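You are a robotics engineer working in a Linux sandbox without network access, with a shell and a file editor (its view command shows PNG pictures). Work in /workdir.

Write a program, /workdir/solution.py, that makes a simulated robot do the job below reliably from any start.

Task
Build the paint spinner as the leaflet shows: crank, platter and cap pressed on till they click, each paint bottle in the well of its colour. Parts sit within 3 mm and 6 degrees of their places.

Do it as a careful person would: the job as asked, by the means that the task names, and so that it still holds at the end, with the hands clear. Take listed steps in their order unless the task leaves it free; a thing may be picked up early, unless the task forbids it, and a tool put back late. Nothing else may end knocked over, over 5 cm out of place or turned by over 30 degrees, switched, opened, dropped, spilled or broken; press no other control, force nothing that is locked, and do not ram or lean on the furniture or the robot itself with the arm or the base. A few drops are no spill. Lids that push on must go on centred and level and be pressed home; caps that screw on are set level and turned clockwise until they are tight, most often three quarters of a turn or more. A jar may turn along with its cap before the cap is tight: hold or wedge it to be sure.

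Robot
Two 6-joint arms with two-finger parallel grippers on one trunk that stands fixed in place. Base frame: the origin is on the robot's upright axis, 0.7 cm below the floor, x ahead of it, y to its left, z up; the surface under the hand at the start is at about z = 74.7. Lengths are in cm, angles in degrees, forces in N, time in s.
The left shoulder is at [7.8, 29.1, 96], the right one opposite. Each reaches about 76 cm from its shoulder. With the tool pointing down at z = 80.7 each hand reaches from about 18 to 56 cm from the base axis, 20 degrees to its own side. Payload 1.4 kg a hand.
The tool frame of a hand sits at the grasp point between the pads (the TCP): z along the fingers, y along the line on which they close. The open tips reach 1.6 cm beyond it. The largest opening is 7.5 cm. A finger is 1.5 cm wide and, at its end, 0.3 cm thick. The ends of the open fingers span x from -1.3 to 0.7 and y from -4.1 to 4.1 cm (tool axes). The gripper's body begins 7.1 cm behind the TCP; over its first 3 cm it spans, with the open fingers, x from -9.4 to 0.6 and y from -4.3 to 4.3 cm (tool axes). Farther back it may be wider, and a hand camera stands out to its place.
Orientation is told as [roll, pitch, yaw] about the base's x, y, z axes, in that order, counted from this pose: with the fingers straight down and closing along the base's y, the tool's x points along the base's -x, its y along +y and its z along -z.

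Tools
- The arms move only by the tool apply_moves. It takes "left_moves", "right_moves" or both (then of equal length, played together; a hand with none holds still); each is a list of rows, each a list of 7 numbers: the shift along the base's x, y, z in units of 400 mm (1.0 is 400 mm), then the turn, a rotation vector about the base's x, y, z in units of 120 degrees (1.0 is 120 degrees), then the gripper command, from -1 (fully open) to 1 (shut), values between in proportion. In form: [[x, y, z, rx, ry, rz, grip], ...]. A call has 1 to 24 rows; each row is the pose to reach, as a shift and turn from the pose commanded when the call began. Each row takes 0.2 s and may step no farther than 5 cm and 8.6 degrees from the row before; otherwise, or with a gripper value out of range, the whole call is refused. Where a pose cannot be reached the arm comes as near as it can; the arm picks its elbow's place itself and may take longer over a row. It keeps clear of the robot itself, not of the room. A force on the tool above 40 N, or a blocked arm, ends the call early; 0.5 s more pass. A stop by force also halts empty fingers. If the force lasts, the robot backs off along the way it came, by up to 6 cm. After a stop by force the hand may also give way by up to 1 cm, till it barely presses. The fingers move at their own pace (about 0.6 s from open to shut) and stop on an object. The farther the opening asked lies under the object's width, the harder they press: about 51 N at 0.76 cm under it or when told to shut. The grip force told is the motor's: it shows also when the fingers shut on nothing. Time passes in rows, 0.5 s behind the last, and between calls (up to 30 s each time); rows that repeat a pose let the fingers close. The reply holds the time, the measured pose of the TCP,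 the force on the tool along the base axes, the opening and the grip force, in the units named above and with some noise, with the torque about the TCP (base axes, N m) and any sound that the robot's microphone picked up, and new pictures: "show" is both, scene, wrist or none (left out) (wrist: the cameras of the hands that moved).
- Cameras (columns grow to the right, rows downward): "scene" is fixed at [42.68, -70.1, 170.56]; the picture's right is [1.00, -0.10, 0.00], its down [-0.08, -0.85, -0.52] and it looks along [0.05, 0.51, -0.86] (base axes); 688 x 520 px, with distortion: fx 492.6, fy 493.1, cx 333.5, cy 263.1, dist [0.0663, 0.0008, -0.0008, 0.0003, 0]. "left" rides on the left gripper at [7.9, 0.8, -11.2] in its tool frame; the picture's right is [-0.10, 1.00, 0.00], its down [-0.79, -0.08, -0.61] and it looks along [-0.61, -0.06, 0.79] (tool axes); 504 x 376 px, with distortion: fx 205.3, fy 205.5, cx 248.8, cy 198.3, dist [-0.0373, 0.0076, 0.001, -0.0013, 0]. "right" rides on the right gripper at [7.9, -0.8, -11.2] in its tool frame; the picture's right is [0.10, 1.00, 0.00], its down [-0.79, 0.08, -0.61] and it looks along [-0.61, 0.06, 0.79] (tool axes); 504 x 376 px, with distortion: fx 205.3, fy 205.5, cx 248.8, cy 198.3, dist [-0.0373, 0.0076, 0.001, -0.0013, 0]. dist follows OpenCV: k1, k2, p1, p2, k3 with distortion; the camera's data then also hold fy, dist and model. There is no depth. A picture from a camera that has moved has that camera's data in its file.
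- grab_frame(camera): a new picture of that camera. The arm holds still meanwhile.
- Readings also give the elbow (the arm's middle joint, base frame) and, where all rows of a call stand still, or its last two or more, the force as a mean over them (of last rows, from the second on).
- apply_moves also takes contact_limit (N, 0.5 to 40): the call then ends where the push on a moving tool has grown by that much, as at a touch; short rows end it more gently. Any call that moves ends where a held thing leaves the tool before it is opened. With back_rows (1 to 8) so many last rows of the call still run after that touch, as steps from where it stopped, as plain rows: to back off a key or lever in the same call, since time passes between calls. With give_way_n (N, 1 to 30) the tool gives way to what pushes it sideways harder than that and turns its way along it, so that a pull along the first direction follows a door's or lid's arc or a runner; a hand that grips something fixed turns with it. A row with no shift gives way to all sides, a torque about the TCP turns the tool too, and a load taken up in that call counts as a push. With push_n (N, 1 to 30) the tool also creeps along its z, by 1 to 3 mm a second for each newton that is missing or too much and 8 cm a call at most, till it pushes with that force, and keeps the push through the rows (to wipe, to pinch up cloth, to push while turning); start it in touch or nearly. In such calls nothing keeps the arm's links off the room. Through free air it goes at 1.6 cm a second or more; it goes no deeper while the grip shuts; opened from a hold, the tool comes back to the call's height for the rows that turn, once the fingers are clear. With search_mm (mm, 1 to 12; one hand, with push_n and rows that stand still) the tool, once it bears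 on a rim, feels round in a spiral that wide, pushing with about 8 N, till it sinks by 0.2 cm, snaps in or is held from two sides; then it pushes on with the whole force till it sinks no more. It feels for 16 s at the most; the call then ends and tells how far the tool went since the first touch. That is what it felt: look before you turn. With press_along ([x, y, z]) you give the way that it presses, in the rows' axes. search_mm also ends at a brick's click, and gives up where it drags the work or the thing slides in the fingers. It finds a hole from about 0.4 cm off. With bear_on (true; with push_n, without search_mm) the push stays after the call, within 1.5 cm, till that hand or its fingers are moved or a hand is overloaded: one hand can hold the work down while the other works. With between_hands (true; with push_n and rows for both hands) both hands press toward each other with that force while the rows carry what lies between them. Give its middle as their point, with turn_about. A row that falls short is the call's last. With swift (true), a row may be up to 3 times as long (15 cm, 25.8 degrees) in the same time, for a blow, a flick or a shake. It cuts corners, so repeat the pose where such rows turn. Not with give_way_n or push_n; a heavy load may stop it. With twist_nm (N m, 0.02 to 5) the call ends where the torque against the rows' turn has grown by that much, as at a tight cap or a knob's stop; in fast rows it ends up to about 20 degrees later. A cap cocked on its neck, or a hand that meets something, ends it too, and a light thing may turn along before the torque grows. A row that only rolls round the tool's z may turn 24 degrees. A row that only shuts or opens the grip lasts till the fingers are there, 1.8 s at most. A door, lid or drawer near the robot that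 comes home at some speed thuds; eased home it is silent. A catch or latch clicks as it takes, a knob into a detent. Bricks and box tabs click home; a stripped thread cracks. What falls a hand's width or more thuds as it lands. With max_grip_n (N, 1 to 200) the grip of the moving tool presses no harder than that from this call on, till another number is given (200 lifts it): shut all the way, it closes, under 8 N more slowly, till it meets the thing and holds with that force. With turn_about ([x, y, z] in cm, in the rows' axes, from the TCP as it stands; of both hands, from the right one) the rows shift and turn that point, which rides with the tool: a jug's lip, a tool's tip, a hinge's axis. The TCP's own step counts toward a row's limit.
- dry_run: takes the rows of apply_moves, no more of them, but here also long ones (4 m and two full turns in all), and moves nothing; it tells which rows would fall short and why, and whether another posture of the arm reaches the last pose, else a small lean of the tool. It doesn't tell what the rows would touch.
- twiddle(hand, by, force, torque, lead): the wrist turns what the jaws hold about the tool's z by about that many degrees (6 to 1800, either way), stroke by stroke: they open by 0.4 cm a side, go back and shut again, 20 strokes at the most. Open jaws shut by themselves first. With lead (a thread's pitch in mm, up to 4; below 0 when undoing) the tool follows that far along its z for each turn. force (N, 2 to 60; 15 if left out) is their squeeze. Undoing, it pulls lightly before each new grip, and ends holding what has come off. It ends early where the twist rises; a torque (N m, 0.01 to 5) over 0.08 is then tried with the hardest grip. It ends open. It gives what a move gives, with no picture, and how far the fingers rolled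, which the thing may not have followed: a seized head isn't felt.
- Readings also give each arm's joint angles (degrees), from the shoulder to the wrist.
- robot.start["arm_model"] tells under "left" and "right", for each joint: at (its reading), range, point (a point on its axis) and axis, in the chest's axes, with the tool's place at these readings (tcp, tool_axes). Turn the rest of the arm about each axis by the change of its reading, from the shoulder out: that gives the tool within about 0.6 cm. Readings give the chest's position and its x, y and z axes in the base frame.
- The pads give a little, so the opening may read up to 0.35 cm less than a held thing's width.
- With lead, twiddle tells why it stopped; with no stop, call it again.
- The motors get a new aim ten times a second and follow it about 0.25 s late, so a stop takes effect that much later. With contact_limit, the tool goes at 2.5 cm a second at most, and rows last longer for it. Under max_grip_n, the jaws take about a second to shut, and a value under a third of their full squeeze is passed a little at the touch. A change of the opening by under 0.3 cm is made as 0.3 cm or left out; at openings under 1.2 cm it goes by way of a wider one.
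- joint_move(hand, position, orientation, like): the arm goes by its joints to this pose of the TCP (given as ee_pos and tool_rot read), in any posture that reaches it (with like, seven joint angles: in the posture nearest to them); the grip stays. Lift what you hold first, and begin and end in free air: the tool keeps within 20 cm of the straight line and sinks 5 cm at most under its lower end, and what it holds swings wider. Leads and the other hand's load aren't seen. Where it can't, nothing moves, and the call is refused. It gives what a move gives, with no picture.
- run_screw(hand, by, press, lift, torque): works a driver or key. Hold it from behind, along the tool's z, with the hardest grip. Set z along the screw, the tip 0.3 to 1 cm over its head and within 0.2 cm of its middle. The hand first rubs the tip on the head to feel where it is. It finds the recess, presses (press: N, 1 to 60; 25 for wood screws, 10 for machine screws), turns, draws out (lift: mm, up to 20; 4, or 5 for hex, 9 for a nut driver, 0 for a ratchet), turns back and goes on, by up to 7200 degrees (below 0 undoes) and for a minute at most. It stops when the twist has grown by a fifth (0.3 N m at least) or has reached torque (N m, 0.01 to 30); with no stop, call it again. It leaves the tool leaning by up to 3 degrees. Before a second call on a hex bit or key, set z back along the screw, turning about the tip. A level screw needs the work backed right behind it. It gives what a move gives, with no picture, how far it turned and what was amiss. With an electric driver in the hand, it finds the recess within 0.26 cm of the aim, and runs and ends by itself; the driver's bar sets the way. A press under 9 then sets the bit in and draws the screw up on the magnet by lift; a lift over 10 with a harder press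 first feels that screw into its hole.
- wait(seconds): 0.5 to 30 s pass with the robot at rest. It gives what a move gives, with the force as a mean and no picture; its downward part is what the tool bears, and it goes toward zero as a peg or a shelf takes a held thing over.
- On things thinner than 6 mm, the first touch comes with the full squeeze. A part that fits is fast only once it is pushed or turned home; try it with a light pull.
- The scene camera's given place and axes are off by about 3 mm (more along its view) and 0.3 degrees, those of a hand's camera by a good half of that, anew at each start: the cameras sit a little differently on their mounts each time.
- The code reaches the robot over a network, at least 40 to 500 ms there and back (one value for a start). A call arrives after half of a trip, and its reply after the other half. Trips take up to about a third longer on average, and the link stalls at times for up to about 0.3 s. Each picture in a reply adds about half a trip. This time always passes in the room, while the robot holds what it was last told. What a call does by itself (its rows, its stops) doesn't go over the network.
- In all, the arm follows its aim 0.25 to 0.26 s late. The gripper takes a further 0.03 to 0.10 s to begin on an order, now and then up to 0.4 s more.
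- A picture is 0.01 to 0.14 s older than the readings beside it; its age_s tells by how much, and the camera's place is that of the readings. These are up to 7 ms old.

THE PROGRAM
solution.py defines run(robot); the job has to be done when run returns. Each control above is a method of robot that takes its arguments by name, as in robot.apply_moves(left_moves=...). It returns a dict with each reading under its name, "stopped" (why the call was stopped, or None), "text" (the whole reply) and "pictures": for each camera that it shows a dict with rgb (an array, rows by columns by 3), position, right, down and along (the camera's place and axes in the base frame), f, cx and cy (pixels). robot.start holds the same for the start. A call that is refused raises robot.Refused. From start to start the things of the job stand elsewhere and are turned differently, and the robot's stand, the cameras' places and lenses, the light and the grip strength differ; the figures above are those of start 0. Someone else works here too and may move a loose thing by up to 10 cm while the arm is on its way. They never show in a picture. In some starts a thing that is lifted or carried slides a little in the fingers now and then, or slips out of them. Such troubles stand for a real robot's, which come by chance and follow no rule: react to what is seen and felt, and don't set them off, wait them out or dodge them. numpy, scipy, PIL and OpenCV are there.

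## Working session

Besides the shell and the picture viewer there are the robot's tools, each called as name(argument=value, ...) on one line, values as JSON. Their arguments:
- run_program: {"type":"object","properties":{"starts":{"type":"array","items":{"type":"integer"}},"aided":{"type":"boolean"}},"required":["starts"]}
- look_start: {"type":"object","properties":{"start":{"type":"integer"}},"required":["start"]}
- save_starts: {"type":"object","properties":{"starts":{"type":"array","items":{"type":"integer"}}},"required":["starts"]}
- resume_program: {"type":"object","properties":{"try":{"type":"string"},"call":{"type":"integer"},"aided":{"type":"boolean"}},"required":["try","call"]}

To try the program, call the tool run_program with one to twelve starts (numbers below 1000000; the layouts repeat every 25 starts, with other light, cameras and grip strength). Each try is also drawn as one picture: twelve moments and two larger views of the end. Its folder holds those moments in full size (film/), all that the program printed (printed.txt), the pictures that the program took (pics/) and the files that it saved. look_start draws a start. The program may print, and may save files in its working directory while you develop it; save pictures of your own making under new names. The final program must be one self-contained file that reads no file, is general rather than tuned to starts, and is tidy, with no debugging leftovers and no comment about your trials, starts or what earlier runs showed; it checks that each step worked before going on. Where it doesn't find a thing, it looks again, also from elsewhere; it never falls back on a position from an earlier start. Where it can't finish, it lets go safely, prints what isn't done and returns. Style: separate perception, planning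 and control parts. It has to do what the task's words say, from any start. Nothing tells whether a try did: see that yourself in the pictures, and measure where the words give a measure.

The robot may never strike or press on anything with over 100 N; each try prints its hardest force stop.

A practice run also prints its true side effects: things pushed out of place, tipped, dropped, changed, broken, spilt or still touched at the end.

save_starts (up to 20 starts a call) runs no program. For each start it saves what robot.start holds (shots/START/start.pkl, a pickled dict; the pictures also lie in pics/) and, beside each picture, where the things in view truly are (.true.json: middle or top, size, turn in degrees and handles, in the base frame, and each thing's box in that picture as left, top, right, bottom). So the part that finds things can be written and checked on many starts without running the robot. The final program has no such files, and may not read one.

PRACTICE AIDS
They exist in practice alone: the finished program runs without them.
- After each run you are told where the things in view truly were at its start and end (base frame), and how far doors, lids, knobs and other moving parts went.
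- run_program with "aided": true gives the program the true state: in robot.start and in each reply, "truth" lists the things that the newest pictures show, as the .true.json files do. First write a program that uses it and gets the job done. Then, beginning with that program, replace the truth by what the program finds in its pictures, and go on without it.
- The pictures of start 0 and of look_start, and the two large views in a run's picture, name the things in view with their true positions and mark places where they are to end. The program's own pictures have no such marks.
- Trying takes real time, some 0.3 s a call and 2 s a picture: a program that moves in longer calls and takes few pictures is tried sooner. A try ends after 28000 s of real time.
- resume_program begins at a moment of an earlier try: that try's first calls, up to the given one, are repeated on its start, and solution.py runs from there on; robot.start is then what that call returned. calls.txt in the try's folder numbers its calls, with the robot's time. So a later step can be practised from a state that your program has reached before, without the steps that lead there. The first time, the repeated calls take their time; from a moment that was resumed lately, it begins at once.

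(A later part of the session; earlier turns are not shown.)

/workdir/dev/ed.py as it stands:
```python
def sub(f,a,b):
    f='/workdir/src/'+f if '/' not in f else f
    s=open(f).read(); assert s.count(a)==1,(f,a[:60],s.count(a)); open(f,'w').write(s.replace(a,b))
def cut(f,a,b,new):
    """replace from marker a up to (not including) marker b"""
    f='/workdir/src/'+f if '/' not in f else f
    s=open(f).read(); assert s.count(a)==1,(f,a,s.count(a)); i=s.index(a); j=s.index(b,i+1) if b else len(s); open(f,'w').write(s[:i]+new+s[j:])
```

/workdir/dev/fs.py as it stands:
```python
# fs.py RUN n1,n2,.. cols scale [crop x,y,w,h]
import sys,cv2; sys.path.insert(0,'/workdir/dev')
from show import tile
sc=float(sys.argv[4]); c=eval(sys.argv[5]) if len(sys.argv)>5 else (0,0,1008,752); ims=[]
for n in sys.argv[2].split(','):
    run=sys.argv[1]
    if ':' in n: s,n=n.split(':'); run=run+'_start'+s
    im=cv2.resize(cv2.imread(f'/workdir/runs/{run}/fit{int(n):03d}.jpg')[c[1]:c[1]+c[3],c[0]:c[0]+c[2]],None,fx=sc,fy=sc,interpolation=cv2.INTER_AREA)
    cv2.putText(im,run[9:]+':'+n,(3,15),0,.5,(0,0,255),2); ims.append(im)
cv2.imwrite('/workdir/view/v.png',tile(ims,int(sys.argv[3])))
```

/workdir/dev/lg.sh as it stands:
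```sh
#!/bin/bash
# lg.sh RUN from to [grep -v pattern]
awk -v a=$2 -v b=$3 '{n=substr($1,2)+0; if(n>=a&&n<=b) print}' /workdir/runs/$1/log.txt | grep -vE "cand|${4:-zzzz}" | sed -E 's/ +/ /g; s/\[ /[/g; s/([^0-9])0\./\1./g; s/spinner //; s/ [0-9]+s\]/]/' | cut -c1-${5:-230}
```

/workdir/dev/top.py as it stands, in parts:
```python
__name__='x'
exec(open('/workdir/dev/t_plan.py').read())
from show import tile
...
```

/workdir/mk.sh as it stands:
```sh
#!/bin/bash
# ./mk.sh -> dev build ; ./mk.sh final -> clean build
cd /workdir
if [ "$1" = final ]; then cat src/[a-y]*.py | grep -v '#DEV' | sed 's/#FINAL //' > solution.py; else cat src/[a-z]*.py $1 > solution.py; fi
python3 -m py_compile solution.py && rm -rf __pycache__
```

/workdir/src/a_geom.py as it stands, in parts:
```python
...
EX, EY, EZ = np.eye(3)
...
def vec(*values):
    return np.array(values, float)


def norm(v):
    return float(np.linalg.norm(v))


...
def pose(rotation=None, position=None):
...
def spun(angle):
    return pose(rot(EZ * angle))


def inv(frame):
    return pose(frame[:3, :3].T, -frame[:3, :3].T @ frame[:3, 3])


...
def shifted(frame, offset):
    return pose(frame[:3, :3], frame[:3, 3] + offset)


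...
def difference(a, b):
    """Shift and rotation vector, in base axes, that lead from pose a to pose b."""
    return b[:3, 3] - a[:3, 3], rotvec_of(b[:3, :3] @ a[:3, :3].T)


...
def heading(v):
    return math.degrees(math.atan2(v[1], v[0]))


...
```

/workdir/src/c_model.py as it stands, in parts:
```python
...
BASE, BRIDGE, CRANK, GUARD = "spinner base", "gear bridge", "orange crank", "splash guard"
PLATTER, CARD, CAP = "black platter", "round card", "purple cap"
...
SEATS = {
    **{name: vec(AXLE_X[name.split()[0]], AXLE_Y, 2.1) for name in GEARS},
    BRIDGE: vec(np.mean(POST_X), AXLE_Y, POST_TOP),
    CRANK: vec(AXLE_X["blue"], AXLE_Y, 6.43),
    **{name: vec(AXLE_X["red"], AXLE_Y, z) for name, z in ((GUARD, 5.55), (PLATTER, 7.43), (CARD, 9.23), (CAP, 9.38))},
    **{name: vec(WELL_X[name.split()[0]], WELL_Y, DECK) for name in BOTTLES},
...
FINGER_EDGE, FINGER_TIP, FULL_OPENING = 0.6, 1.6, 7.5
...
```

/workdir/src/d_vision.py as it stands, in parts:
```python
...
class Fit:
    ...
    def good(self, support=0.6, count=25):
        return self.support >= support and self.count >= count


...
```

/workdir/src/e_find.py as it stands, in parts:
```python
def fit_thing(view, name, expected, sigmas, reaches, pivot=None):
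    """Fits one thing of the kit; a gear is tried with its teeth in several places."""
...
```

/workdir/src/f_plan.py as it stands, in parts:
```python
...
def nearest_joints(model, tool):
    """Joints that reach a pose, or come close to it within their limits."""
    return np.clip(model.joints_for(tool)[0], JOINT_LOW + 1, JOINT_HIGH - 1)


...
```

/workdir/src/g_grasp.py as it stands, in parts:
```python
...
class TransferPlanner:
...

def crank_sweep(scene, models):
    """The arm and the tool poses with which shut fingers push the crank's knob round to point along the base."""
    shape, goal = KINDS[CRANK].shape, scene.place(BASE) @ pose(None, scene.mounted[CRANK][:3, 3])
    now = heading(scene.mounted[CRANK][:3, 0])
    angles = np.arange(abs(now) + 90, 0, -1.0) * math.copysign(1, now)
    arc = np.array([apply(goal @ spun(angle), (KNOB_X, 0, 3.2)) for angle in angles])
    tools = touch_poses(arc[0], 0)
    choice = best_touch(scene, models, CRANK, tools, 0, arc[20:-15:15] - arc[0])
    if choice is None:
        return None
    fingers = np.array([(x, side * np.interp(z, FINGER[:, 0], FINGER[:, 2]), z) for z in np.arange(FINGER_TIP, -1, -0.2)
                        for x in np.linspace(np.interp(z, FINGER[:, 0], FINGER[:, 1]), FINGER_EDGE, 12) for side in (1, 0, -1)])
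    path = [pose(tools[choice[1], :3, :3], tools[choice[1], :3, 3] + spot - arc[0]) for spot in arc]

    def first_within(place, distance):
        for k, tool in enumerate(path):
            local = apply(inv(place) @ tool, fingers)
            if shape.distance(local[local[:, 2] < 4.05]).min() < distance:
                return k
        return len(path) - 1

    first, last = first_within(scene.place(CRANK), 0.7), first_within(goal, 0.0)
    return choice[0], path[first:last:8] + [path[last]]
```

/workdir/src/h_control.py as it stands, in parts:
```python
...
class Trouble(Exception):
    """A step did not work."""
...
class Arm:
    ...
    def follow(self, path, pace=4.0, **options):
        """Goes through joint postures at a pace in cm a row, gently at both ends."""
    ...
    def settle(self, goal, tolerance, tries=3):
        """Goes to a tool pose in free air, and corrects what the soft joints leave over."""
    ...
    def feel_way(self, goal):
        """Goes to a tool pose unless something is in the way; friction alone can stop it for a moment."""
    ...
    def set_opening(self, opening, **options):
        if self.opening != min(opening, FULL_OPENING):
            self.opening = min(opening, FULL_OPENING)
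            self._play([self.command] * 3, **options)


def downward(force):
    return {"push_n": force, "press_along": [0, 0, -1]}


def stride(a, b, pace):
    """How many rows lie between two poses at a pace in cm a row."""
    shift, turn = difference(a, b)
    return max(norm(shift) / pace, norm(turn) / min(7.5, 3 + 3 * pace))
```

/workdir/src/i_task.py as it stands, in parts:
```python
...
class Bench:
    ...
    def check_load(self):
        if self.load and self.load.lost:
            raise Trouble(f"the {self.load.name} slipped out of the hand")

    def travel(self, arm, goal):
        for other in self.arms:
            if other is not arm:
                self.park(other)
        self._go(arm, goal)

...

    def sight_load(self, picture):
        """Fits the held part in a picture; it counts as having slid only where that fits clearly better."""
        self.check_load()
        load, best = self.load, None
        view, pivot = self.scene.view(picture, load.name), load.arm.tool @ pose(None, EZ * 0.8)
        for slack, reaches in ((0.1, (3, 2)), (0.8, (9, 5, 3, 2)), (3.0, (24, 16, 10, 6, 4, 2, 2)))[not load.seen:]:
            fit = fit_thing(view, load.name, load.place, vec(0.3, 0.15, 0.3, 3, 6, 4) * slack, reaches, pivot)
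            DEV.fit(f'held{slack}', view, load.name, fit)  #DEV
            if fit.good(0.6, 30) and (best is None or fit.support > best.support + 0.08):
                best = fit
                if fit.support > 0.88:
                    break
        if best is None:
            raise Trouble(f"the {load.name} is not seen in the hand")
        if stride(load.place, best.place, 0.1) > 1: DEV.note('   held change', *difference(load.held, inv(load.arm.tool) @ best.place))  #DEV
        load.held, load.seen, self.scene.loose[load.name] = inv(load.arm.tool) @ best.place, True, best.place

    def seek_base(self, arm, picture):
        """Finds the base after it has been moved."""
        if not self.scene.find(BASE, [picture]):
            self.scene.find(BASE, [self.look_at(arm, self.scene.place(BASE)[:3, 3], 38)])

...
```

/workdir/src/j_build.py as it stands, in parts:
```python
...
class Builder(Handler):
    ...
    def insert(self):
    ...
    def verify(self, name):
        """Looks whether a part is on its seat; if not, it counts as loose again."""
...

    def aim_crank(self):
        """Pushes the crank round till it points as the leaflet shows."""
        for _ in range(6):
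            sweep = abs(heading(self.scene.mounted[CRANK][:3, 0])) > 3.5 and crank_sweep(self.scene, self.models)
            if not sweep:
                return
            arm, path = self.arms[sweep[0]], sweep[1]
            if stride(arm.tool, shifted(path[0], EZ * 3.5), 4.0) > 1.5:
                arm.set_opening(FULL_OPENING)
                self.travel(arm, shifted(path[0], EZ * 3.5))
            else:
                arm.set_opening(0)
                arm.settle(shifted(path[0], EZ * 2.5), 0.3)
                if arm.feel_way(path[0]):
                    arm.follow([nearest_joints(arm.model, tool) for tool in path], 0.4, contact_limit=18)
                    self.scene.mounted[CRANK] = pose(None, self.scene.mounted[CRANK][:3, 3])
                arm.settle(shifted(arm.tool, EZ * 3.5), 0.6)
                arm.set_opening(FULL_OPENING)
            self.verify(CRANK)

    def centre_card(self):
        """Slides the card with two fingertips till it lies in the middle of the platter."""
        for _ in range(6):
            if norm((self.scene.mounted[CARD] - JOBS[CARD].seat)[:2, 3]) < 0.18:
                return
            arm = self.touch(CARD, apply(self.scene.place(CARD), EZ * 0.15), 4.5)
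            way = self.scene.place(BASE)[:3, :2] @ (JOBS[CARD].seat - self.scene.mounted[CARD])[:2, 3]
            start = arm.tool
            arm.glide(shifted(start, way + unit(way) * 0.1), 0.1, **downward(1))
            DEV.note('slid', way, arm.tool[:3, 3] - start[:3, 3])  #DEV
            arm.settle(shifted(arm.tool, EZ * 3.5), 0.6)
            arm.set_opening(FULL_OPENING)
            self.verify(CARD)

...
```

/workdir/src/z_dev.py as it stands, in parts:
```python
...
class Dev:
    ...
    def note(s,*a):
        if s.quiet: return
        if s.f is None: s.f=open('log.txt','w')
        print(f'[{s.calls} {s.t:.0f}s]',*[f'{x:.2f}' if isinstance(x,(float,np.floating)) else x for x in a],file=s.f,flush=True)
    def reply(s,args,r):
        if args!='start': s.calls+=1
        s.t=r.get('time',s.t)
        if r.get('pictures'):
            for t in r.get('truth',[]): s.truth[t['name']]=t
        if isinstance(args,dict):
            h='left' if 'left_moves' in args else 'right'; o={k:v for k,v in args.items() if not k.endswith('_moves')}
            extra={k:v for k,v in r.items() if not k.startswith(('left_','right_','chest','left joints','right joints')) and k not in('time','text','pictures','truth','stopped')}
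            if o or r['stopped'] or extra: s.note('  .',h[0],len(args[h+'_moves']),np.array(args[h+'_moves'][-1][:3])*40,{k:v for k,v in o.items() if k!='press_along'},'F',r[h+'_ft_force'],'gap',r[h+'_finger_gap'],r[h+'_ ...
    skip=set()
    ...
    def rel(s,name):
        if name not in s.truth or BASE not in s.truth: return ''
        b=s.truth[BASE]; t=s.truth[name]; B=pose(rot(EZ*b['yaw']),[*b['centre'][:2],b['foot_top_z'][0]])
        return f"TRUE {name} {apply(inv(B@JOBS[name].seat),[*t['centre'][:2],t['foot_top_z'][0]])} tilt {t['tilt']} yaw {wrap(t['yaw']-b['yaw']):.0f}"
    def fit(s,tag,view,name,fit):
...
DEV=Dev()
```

```bash
cd /workdir; dev/lg.sh 016_start2 153 700 "fit#|max_grip|contact_limit.*[0-9] $|push_n.: [123]\}|hover| plan " 150 | sed -E 's/TRUE [a-z ]+/T /'
```

```text
[155] ===== orange crank
[161] . r 5 [.01 .02 -2.8 ] {'contact_limit': 10} F [-2.9, -2.0, .3] gap 3.19 .10 
[165] . r 5 [.02 -.01 -1.73] {'contact_limit': 10} F [.0, .0, 1.7] gap 3.19 .00 
[170] held change [.19 .03 . ] [-1.76 1.5 .37]
[175] held change [-.32 -.02 .29] [2.06 -15.23 .2 ]
[181] seen [-.37 .43 1.74] T [-1.63 -.01 1.27] tilt 13 yaw -165
[182] . r 2 [. . .] {'push_n': 8, 'search_mm': 4} F [-3.3, -1.3, 1.8] gap 1.58 52.70 row 2 (right hand): it sank and bears again, or is held from two 
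[183] held change [-.06 -.11 -.06] [.36 .66 -1.38]
[183] seen [-.09 .49 .62] T [-1.32 -.1 .27] tilt 5 yaw -168
[195] held change [.18 -.04 -.02] [1.85 6.94 .08]
[195] seen [-.03 .16 .35] T [-1.36 -.13 .27] tilt 5 yaw -169
[199] ON BASE [-. .01 .14] 1.65 -176.80 T [-1.35 -.22 .17] tilt 0 yaw -175
[202] ON BASE [.01 -.07 .12] .68 -174.71 T [-1.35 -.22 .17] tilt 0 yaw -175
[205] . r 5 [.03 -.03 -2.63] {'contact_limit': 10} F [-.5, -.1, 1.8] gap .00 36.70 
[206] . r 24 [-4.28 -3.85 -. ] {'contact_limit': 18} F [-1.7, -.6, -.4] gap .00 37.00 
[207] . r 3 [.53 -.52 . ] {'contact_limit': 18} F [-3.9, -1.5, -.1] gap .00 36.90 
[210] ON BASE [-.03 .02 .05] .75 -13.66 T [1.26 -.34 .17] tilt 0 yaw -14
[213] . r 5 [-.01 .08 -2.61] {'contact_limit': 10} F [-6.1, -3.2, .4] gap .00 41.00 
[214] . r 6 [.74 -.89 .01] {'contact_limit': 18} F [-4.5, -1.4, -.1] gap .00 40.50 
[217] ON BASE [-.01 .04 .05] .46 -9.62 T [1.36 -.24 .17] tilt 0 yaw -10
[220] . r 5 [.1 .06 -2.39] {'contact_limit': 10} F [-.3, .3, 1.3] gap .00 37.60 
[221] . r 6 [.67 -.76 . ] {'contact_limit': 18} F [-6.5, -3.2, .0] gap .00 38.10 
[224] ON BASE [.01 .02 .09] .28 -9.54 T [1.36 -.24 .17] tilt 0 yaw -10
[227] . r 5 [.03 .05 -2.48] {'contact_limit': 10} F [-3.3, -1.5, .0] gap .00 40.00 
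[228] . r 6 [.67 -.76 . ] {'contact_limit': 18} F [-4.0, -2.5, -.2] gap .00 40.10 
[231] ON BASE [.01 .02 .08] .32 -9.45 T [1.36 -.24 .17] tilt 0 yaw -10
[234] . r 5 [.11 .06 -2.48] {'contact_limit': 10} F [1.4, .0, .7] gap .00 40.90 
[235] . r 6 [.67 -.76 . ] {'contact_limit': 18} F [-5.3, -1.9, -.4] gap .00 40.70 
[238] ON BASE [. .01 .09] .36 -7.97 T [1.35 -.14 .17] tilt 0 yaw -8
[246] . r 14 [. . .] {'push_n': 30} F [-10.5, -4.7, 29.2] gap .00 41.00 {'heard': 'snap'}
[251] ON BASE [-.02 .01 -.05] .87 -8.23 T [1.25 -.14 .07] tilt 0 yaw -8
[251] ===== splash guard
[258] . l 5 [-.04 -.05 -2.74] {'contact_limit': 10} F [.4, 1.1, 1.1] gap 2.09 .10 
[259] . l 5 [. . -1.8] {'contact_limit': 10} F [.8, -.5, 2.2] gap 2.09 .00 
[264] held change [-.3 -.05 -.32] [-.82 -.33 2.61]
[276] seen [.07 .12 .06] T [.1 .08 -.05] tilt 1 yaw 41
[279] ON BASE [.07 .13 -.01] .24 39.81 T [.1 .08 .05] tilt 0 yaw 41
[279] ===== black platter
[285] . l 5 [. -.03 -2.68] {'contact_limit': 10} F [-.2, -.6, 1.4] gap 2.95 .10 
[286] . l 5 [. -. -1.81] {'contact_limit': 10} F [.0, .5, .6] gap 2.95 .10 
[301] seen [-.03 -.03 .09] T [.01 -.03 .07] tilt 0 yaw -92
[302] . l 12 [. . .] {'push_n': 30} F [-7.2, 3.9, 29.6] gap 1.10 53.10 {'heard': 'snap'}
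[306] ===== round card
[313] . r 7 [.05 . -4.56] {'contact_limit': 10} F [-1.1, -1.7, 2.3] gap 5.51 .00 
[314] . r 5 [1.88 1.9 -.77] {'contact_limit': 10} F [-3.1, -3.4, 2.8] gap 5.51 .00 
[320] held change [-.09 -.1 .01] [-.36 -1.05 .25]
[324] TROUBLE the round card is not seen in the hand
[343] . l 7 [-.04 . -4.59] {'contact_limit': 10} F [-.1, 1.3, 2.4] gap 5.47 .00 
[344] . l 5 [2.38 1.26 -.81] {'contact_limit': 10} F [-1.6, 1.1, 3.1] gap 5.47 .00 
[349] held change [.09 .09 .03] [-.32 1.13 .43]
[353] TROUBLE the round card is not seen in the hand
[385] . l 7 [-.04 .05 -4.57] {'contact_limit': 10} F [-.8, 1.1, 2.7] gap 5.51 .00 
[386] . l 5 [2.36 1.29 -.83] {'contact_limit': 10} F [-1.1, .1, 1.9] gap 5.51 .10 
[391] held change [-.19 .06 -.01] [-.37 -1.45 .3 ]
[400] seen [.05 .1 -.22] T [.2 .18 -.53] tilt 13 yaw -53
[407] ON BASE [-.18 -.37 .06] .94 -113.00 T [-.16 -.44 -.13] tilt 1 yaw -54
[417] slid [.35 -.2 . ] [.44 -.29 -.03]
[423] ON BASE [-.11 -.28 .1 ] .68 -113.60 T [-.07 -.24 -.13] tilt 1 yaw -54
[431] slid [.28 -.13 -. ] [.42 -.2 -.03]
[437] ON BASE [-.11 -.26 .08] .99 -112.85 T [-.07 -.24 -.13] tilt 1 yaw -54
[446] slid [.26 -.13 . ] [.47 -.22 .02]
[452] ON BASE [-.1 -.19 .08] 1.22 -114.76 T [-.07 -.24 -.13] tilt 1 yaw -54
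[463] slid [.18 -.11 . ] [.21 -.19 -.15]
[469] ON BASE [-.02 -. -.08] 1.71 -117.19 T [.01 -.03 -.13] tilt 0 yaw -54
[469] ===== purple cap
[474] . l 5 [.07 -.01 -2.73] {'contact_limit': 10} F [-.4, 1.0, 1.7] gap 4.36 .10 
[475] . l 5 [. . -1.81] {'contact_limit': 10} F [.0, .0, .5] gap 4.36 .00 
[487] seen [-.05 -.01 .13] T [. .07 .02] tilt 1 yaw -112
[488] . l 12 [. . .] {'push_n': 30} F [-9.9, 5.1, 28.1] gap 2.57 52.90 {'heard': 'snap'}
[492] ON BASE [.03 -.08 -.05] 1.26 61.72 T [.01 -.03 -.08] tilt 0 yaw -112
[492] ===== blue paint bottle
[498] . r 5 [.03 .03 -2.8 ] {'contact_limit': 10} F [-.7, -.4, 1.1] gap 4.79 .00 
[501] . r 5 [.02 -. -1.85] {'contact_limit': 10} F [-1.0, -1.1, .4] gap 4.79 .00 
[504] held change [. -.11 -.18] [.22 -.03 -.21]
[514] seen [-.04 .05 -.15] T [.16 -.04 . ] tilt 1 yaw 64
[517] ON BASE [-.03 .05 -.24] 1.18 115.09 T [.06 .06 . ] tilt 0 yaw 64
[517] ===== yellow paint bottle
[523] . r 5 [.01 -.04 -2.76] {'contact_limit': 10} F [-.2, -.5, .8] gap 4.77 .00 
[526] . r 5 [.01 -.04 -1.85] {'contact_limit': 10} F [2.6, -.4, -.7] gap 4.77 .00 
[531] held change [-.17 -.14 -.01] [.04 .27 -.61]
[540] seen [.01 .03 -.11] T [.15 -.09 . ] tilt 1 yaw 66
[543] ON BASE [.03 -.03 -.13] 1.22 137.25 T [.15 .01 . ] tilt 0 yaw 66
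[543] ===== red paint bottle
[549] . r 5 [.07 -.02 -2.73] {'contact_limit': 10} F [.3, -.1, 1.5] gap 4.75 .10 
[550] . r 5 [.02 .01 -1.82] {'contact_limit': 10} F [-.4, 1.1, 1.6] gap 4.75 .20 
[553] held change [.03 -. -.17] [.82 .01 .98]
[562] seen [-.09 .05 -.05] T [.13 .06 . ] tilt 0 yaw -149
[565] ON BASE [-.14 .06 -.22] 1.22 148.76 T [.03 .06 . ] tilt 0 yaw -149
[565] ===== orange crank
[566] ON BASE [-.06 .08 -.07] .96 -8.58 T [1.25 -.14 .07] tilt 0 yaw -9
[569] ON BASE [-.05 -.02 . ] .38 -8.60 T [1.25 -.14 .07] tilt 0 yaw -9
[573] . r 5 [.06 -.01 -2.46] {'contact_limit': 10} F [1.3, 1.0, 1.1] gap .00 .10 
[574] . r 6 [.64 -.72 . ] {'contact_limit': 18} F [-5.0, -1.5, .2] gap .00 .10 
[577] ON BASE [-.06 -.03 -.01] .27 -7.39 T [1.25 -.14 .07] tilt 0 yaw -7
[580] . r 5 [.07 .03 -2.55] {'contact_limit': 10} F [-.6, .1, .9] gap .00 .00 
[581] . r 6 [.64 -.71 . ] {'contact_limit': 18} F [-4.2, -1.5, -.7] gap .00 .10 
[584] ON BASE [-.09 -.01 -.06] .54 -7.64 T [1.25 -.14 .07] tilt 0 yaw -7
[587] . r 5 [.07 .1 -2.51] {'contact_limit': 10} F [-.1, .1, 2.3] gap .05 .10 
[588] . r 6 [.61 -.67 . ] {'contact_limit': 18} F [-3.1, -1.6, .0] gap .04 .00 
[591] ON BASE [-.06 -.03 -.03] .11 -7.34 T [1.25 -.14 .07] tilt 0 yaw -7
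[594] . r 5 [.08 .02 -2.44] {'contact_limit': 10} F [2.4, .6, .6] gap .00 .20 
[595] . r 6 [.64 -.71 . ] {'contact_limit': 18} F [-.4, 1.0, .0] gap .00 .10 
[598] ON BASE [-.05 -.04 .01] .20 -7.37 T [1.25 -.14 .07] tilt 0 yaw -7
[601] . r 5 [.11 .05 -2.46] {'contact_limit': 10} F [.6, .1, 1.0] gap .00 .10 
[602] . r 6 [.64 -.71 . ] {'contact_limit': 18} F [-4.5, -2.0, -.8] gap .00 .00 
[605] ON BASE [-.04 -.03 -.01] .50 -7.16 T [1.25 -.14 .07] tilt 0 yaw -7
[605] ===== purple cap
[606] ON BASE [.03 -.02 -.01] 1.00 66.39 T [.01 -.03 -.08] tilt 0 yaw -111
[606] ===== blue paint bottle
[609] ON BASE [-.05 .12 -.24] 1.27 109.19 T [.06 .06 . ] tilt 0 yaw 64
[609] ===== yellow paint bottle
[610] ON BASE [.05 .05 .02] .36 135.27 T [.15 .01 . ] tilt 0 yaw 66
[610] ===== red paint bottle
[611] ON BASE [-.15 .15 -.25] 1.89 151.51 T [.03 .06 . ] tilt 0 yaw -149
```

View /workdir/runs/016_start2/film.png

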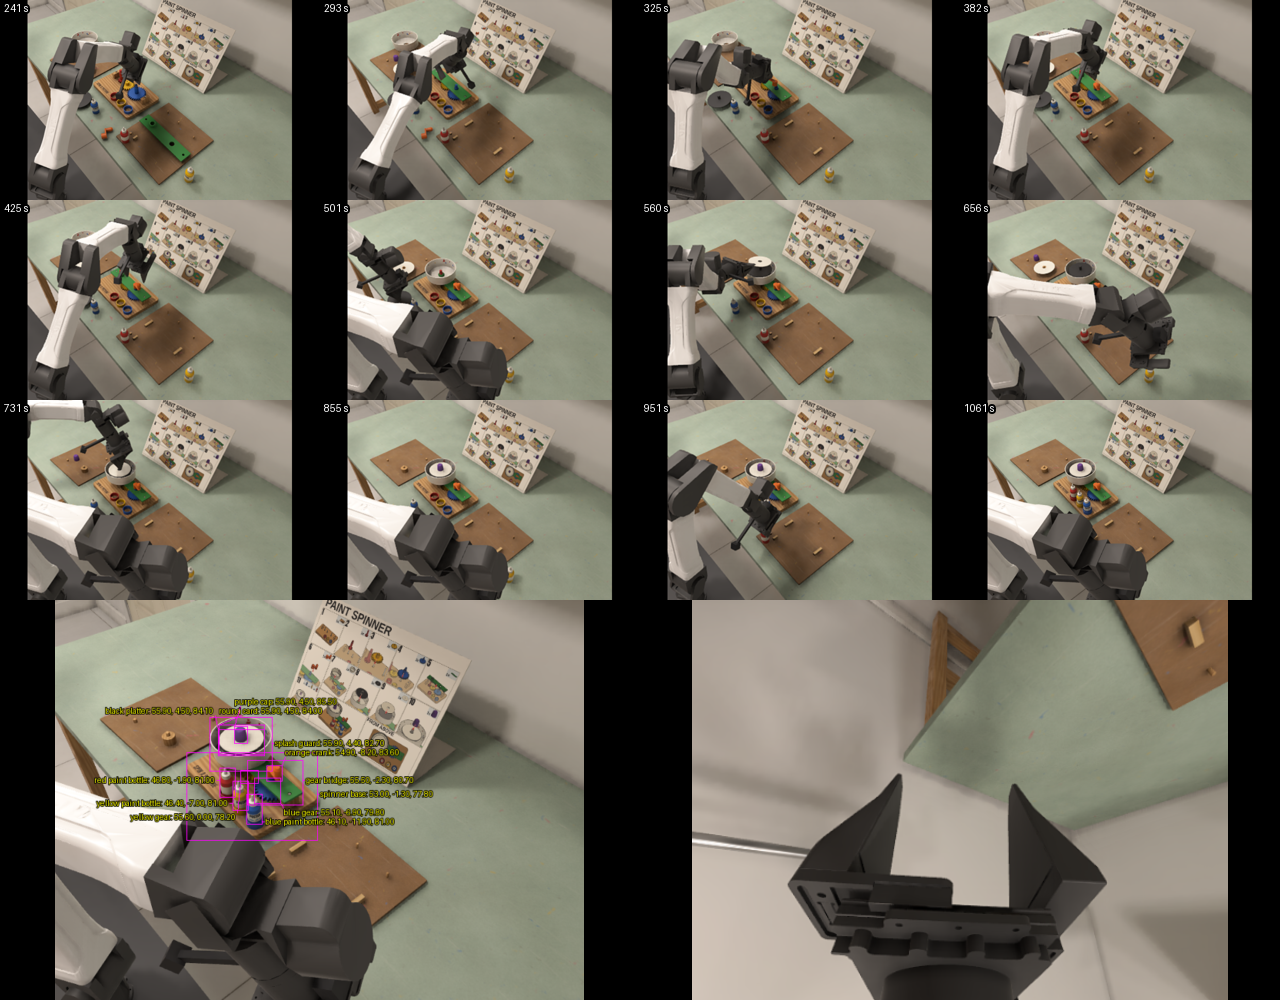

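```bash
cd /workdir && dev/lg.sh 016_start2 169 196 "\. r|base base" 150 | head -24;  dev/lg.sh 016_start2 320 324 "\. r|base base" 150; cat src/b0_colour.py | cut -c1-200; sed -n 1,83p src/d_vision.py
```

```text
[170] fit#63 held.8 orange crank 1.00 93 err [-.49 -.31 .31] tilt 89.8/89 yaw .2
[170] held change [.19 .03 . ] [-1.76 1.5 .37]
[173] fit#64 held.1 orange crank .65 94 err [.13 -.37 .46] tilt .3/1 yaw 1.1
[173] fit#65 held.8 orange crank .72 100 err [-.15 -.42 .63] tilt 15.2/1 yaw -.8
[173] fit#66 held3.0 orange crank .70 99 err [-.2 -.43 .62] tilt 15.8/1 yaw -.8
[173] fit#67 base base .86 360 err [-.09 -.26 .66] tilt .5/0 yaw -.8
[175] fit#68 held.1 orange crank .62 94 err [-.03 -.27 .49] tilt .4/1 yaw 1.3
[175] fit#69 held.8 orange crank .71 99 err [-.24 -.31 .67] tilt 14.9/1 yaw -.6
[175] fit#70 held3.0 orange crank .74 99 err [-.31 -.31 .66] tilt 15.2/1 yaw -3.5
[175] held change [-.32 -.02 .29] [2.06 -15.23 .2 ]
[175] fit#71 base base .84 425 err [-.16 -.19 .66] tilt .5/0 yaw -.7
[178] hover [-.05 .03 1.89]
[181] fit#72 held.1 orange crank .80 100 err [-.09 -.37 .51] tilt 2.3/13 yaw -1.1
[181] fit#73 held.8 orange crank .79 100 err [-.17 -.37 .5 ] tilt 2.7/13 yaw -1.6
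[181] fit#74 held3.0 orange crank .68 90 err [.07 -.31 .39] tilt 4.9/13 yaw -2.2
[181] fit#75 base base .92 352 err [-.09 -.29 .51] tilt .3/0 yaw -.7
[181] seen [-.37 .43 1.74] TRUE orange crank [-1.63 -.01 1.27] tilt 13 yaw -165
[183] fit#76 held.1 orange crank .77 97 err [-.24 -.26 .6 ] tilt 8.8/5 yaw -.6
[183] fit#77 held.8 orange crank .76 97 err [-.2 -.26 .61] tilt 9.1/5 yaw -1.3
[183] fit#78 held3.0 orange crank .75 96 err [-.2 -.26 .61] tilt 9.2/5 yaw -2.2
[183] held change [-.06 -.11 -.06] [.36 .66 -1.38]
[183] fit#79 base base .87 496 err [-.17 -.19 .59] tilt .5/0 yaw -.7
[183] seen [-.09 .49 .62] TRUE orange crank [-1.32 -.1 .27] tilt 5 yaw -168
[187] fit#80 held.1 orange crank .73 97 err [-.18 -.15 .68] tilt .8/13 yaw .3
[320] fit#135 held.8 round card .89 81 err [-.01 -.19 1.32] tilt 17.3/17 yaw .0
[320] held change [-.09 -.1 .01] [-.36 -1.05 .25]
[322] fit#136 held.1 round card .68 81 err [-.09 -.46 .75] tilt 14.1/13 yaw -.0
[322] fit#137 held.8 round card .73 77 err [-.25 -.06 .76] tilt 14.0/13 yaw .0
[322] fit#138 held3.0 round card .33 120 err [.4 -5.75 .69] tilt 19.9/13 yaw -.0
[322] fit#139 base base .99 158 err [-.22 -.41 .74] tilt .8/0 yaw -.7
[324] fit#140 held.1 round card .58 81 err [-.25 -.2 .76] tilt 14.1/13 yaw -.0
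[324] fit#141 held.8 round card .45 82 err [-.18 -.58 .57] tilt 17.0/13 yaw .0
[324] fit#142 held3.0 round card .17 125 err [2.11 -2.69 3.23] tilt 30.8/13 yaw .0
[324] TROUBLE the round card is not seen in the hand

# =====================================================================
# Colours
# =====================================================================

# Hue families as strokes (from, to, width) in (log red/green, log blue/green), table top = (0, 0).
HUES = {
    "table": ((-0.02, 0.01), (0.015, -0.04), 0.03),
    "grey": ((0.085, 0.09), (0.125, 0.01), 0.03),
    "wood": ((0.26, -0.14), (0.39, -0.42), 0.045),
    "red": ((0.65, 0.05), (1.5, -0.15), 0.09),
    "orange": ((0.6, -0.28), (0.85, -0.9), 0.055),
    "yellow": ((0.25, -0.6), (0.33, -2.2), 0.06),
    "green": ((-0.22, -0.18), (-0.9, -0.7), 0.06),
    "blue": ((-0.12, 0.42), (-1.1, 0.95), 0.09),
    "purple": ((0.24, 0.32), (0.55, 0.9), 0.06),
}
HUE_OF = {"white": "grey", "black": "grey", "steel": "grey", "brass": "yellow"}
COLOURS = ("table", "wood", "red", "orange", "yellow", "green", "blue", "purple", "white", "black", "steel", "brass")
COLOUR_INDEX = {name: k for k, name in enumerate(COLOURS)}
ROUGH_TABLE_Z = 74.7
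GREY_DISCOUNT = 0.6
EDGE_BIAS = 0.1


# =====================================================================
# Perception: pictures, colours and outline fitting
# =====================================================================

CHROMA_STEP, CHROMA_LOW, CHROMA_CELLS = 0.01, -2.2, 400


def chroma_table():
    """Chance of every hue family over a grid of (log red/green, log blue/green)."""
    axis = CHROMA_LOW + CHROMA_STEP * np.arange(CHROMA_CELLS)
    grid = np.stack(np.meshgrid(axis, axis, indexing="ij"), -1).reshape(-1, 2)
    weights = {}
    for name, (a, b, width) in HUES.items():
        along = np.subtract(b, a)
        share = np.clip((grid - a) @ along / (along @ along), 0, 1)
        off = np.linalg.norm(grid - a - share[:, None] * along, axis=1) / width
        weights[name] = (1 + off ** 2 / 4) ** -3.5
    total = sum(weights.values())
    return {name: (weight / total).astype(np.float32) for name, weight in weights.items()}


CHROMA = chroma_table()


def sample(image, pixels):
    return cv2.remap(image, pixels.astype(np.float32), None, cv2.INTER_LINEAR, borderMode=cv2.BORDER_REPLICATE)


class Picture:
    """One camera picture, colour balanced on the table top."""

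    def __init__(self, data, tints):
        self.rgb = np.asarray(data["rgb"], np.float32)
        self.data = data  #DEV
        self.size = vec(self.rgb.shape[1], self.rgb.shape[0])
        self.focal = vec(data["f"], data.get("fy", data["f"]))
        self.centre = vec(data["cx"], data["cy"])
        self.lens = np.asarray(data.get("dist", np.zeros(5)), float)
        axes = Rotation.from_matrix(np.array([data["right"], data["down"], data["along"]]).T).as_matrix()
        self.told = pose(axes, data["position"])
        self.camera = self.told
        self.hand = []
        smooth = cv2.GaussianBlur(self.rgb, (0, 0), 0.6)
        level = np.log(smooth / self._table_colour(smooth, tints) + 0.06)
        cells = np.clip(((level[..., ::2] - level[..., 1:2]) - CHROMA_LOW) / CHROMA_STEP + 0.5, 0, CHROMA_CELLS - 1)
        self._cells = cells.astype(np.int32) @ np.int32([CHROMA_CELLS, 1])
        self.brightness = level[..., 1]
        self._chances = {}

    def _table_colour(self, smooth, tints):
        """The table's colour; tints collects this camera's colour cast from picture to picture."""
        rows, columns = np.mgrid[2:smooth.shape[0]:5, 2:smooth.shape[1]:5].reshape(2, -1)
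        rays = self.rays(np.stack([columns, rows], 1)) @ self.told[:3, :3].T
        eye = self.told[:3, 3]
        spots = eye + rays * ((ROUGH_TABLE_Z - eye[2]) / np.minimum(rays[:, 2], -1e-3))[:, None]
        pixels = smooth[rows, columns][(abs(spots[:, 0] - 60) < 40) & (abs(spots[:, 1]) < 80)] + 1
        tint = np.log(pixels[:, ::2] / pixels[:, 1:2])
        greenish = (tint.mean(1) < -0.04) & (tint.mean(1) > -0.25) & (tint[:, 0] < 0.06) & (pixels[:, 1] > 60)
        guess = np.median(tints if tints else tint[greenish] if greenish.any() else [(-0.05, -0.15)], axis=0)
        for _ in range(4):
            close = (np.linalg.norm(tint - guess, axis=1) < 0.04) & (pixels[:, 1] > 60)
            if close.sum() < 60:
                break
            guess = np.median(tint[close], axis=0)
        if close.sum() > 400 and len(tints) < 9:
            tints.append(guess)
        guess = np.median(tints, axis=0) if tints else guess
        level = np.median(pixels[close, 1]) if close.sum() >= 30 else np.percentile(smooth[..., 1], 75)
        return (level * np.exp([guess[0], 0, guess[1]])).astype(np.float32)

    def chance(self, colour):
        """Per pixel, how likely it shows this colour."""
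        if colour not in self._chances:
            found = CHROMA[HUE_OF.get(colour, colour)][self._cells]
            if colour == "white":
                found = found * np.clip((self.brightness + 0.95) / 0.45, 0, 1)
            elif colour == "black":
                found = found + CHROMA["table"][self._cells] * np.clip((-0.9 - self.brightness) / 0.4, 0, 1)
                found = found * np.clip((0.05 - self.brightness) / 0.5, 0, 1)
            self._chances[colour] = found.astype(np.float32)
        return self._chances[colour]
```

```bash
cd /workdir && python3 dev/fs.py 016_start2 64,65,72,136,140,141 6 1.3 "(400,320,240,300)"
```

```text
(no output)
```

View /workdir/view/v.png

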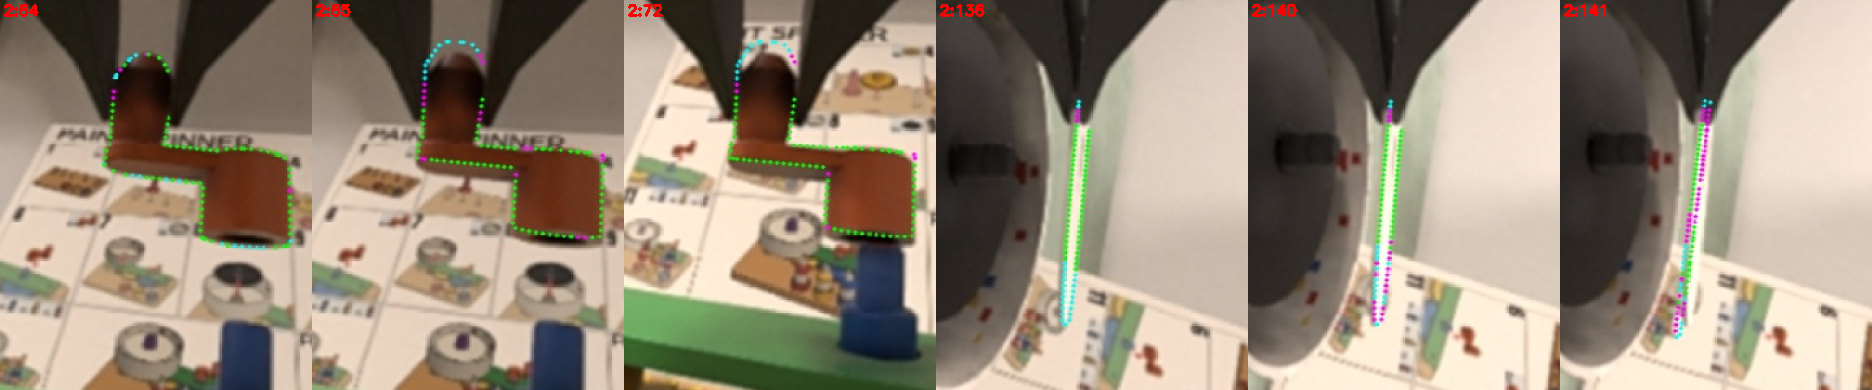

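```bash
cd /workdir && cat > /tmp/e.py <<'EOF'
import sys,re; sys.path.insert(0,'/workdir/dev')
from ed import *
cut('i_task.py','    def sight_load','    def seek_base','''    def sight_load(self, picture):
        """Fits the held part in a picture; it counts as having slid only where that fits clearly better."""
        self.check_load()
        load, best = self.load, None
        view, pivot = self.scene.view(picture, load.name), load.arm.tool @ pose(None, EZ * 0.8)
        for slack, reaches in ((0.05, (3, 2)), (0.8, (9, 5, 3, 2)), (3.0, (24, 16, 10, 6, 4, 2, 2)))[not load.seen:]:
            fit = fit_thing(view, load.name, load.place, vec(0.3, 0.15, 0.3, 3, 6, 4) * slack, reaches, pivot)
            DEV.fit(f'held{slack}', view, load.name, fit)  #DEV
            if best is None or fit.good(0.6, 30) and fit.support - best.support > 0.05 + 0.6 * (1 - fit.support):
                best = fit
            if best.support > 0.9:
                break
        if best.support < 0.35 and (best.count >= 30 or not load.seen):
            raise Trouble(f"the {load.name} is not seen in the hand")
        if best.good(0.65, 30):
            if stride(load.place, best.place, 0.15) > 1: DEV.note('   held change', *difference(load.held, inv(load.arm.tool) @ best.place))  #DEV
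            load.held, load.seen = inv(load.arm.tool) @ best.place, True
        self.scene.loose[load.name] = load.place

''')
sub('c_model.py','(PLATTER, 7.43), (CARD, 9.23), (CAP, 9.38)','(PLATTER, 7.35), (CARD, 9.15), (CAP, 9.3)')
sub('c_model.py','AXLE_Y, 6.43','AXLE_Y, 6.45')
sub('g_grasp.py','def crank_sweep(scene, models):','def crank_sweep(scene, models, beyond):')
sub('g_grasp.py','round to point along the base."""','round to some degrees beyond its aim."""')
sub('g_grasp.py','np.arange(abs(now) + 90, 0, -1.0)','np.arange(abs(now) + 90, -beyond, -1.0)')
sub('g_grasp.py','first_within(goal, 0.0)','first_within(goal @ spun(angles[-1]), 0.0)')
cut('j_build.py','    def aim_crank','    def centre_card','''    def aim_crank(self):
        """Pushes the crank round till it points as the leaflet shows; a push that falls short makes the next longer."""
        beyond = 3.0
        for _ in range(8):
            before = heading(self.scene.mounted[CRANK][:3, 0])
            sweep = abs(before) > 3.5 and crank_sweep(self.scene, self.models, beyond)
            if not sweep:
                return
            arm, path = self.arms[sweep[0]], sweep[1]
            if stride(arm.tool, shifted(path[0], EZ * 3.5), 4.0) > 1.5:
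                arm.set_opening(FULL_OPENING)
                self.travel(arm, shifted(path[0], EZ * 3.5))
                self.verify(CRANK)
                continue
            arm.set_opening(0, max_grip_n=200)
            arm.settle(shifted(path[0], EZ * 2.5), 0.3)
            if arm.feel_way(path[0]):
                arm.follow([nearest_joints(arm.model, tool) for tool in path], 0.4, contact_limit=18)
                self.scene.mounted[CRANK] = pose(None, SEATS[CRANK])
            arm.settle(shifted(arm.tool, EZ * 3.5), 0.6)
            arm.set_opening(FULL_OPENING)
            self.verify(CRANK)
            short = heading(self.scene.mounted[CRANK][:3, 0]) * math.copysign(1, before)
            beyond = min(beyond + short, 15) if short > 0 else 0.0

''')
sub('j_build.py','''        for _ in range(6):
            if norm((self.scene.mounted[CARD]''','''        for _ in range(10):
            if norm((self.scene.mounted[CARD]''')
sub('j_build.py','0.1, **downward(1))','0.1, **downward(3))')
sub('z_dev.py',"if o or r['stopped'] or extra:","if 'push_n' in o or 'max_grip_n' in o or r['stopped'] or extra:")
sub('z_dev.py',"f\"TRUE {name} {","f\"T {")
EOF
python3 /tmp/e.py && ./mk.sh && cat > dev/ov.sh <<'EOF'
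#!/bin/bash
# ov.sh RUNPREFIX : overview of troubles per try
cd /workdir/runs
for d in $(ls -d $1* | sort -t t -k3 -n); do echo "## $d: $(tr '\n' ' ' < $d/printed.txt | cut -c1-200)"
 grep -E "=====" $d/log.txt | head -13 | sed -E 's/\[([0-9]+) .*===== (.).* (...).*/\2\3@\1/' | tr '\n' ' '; echo
 grep -E "TROUBLE|heard|leaves|left the|slip|blocked" $d/log.txt | grep -v "'snap'" | sed -E 's/ +/ /g; s/ [0-9]+s\]/]/' | cut -c1-200 | head -${2:-12}
done
EOF
chmod +x dev/ov.sh
```

```text
(no output)
```

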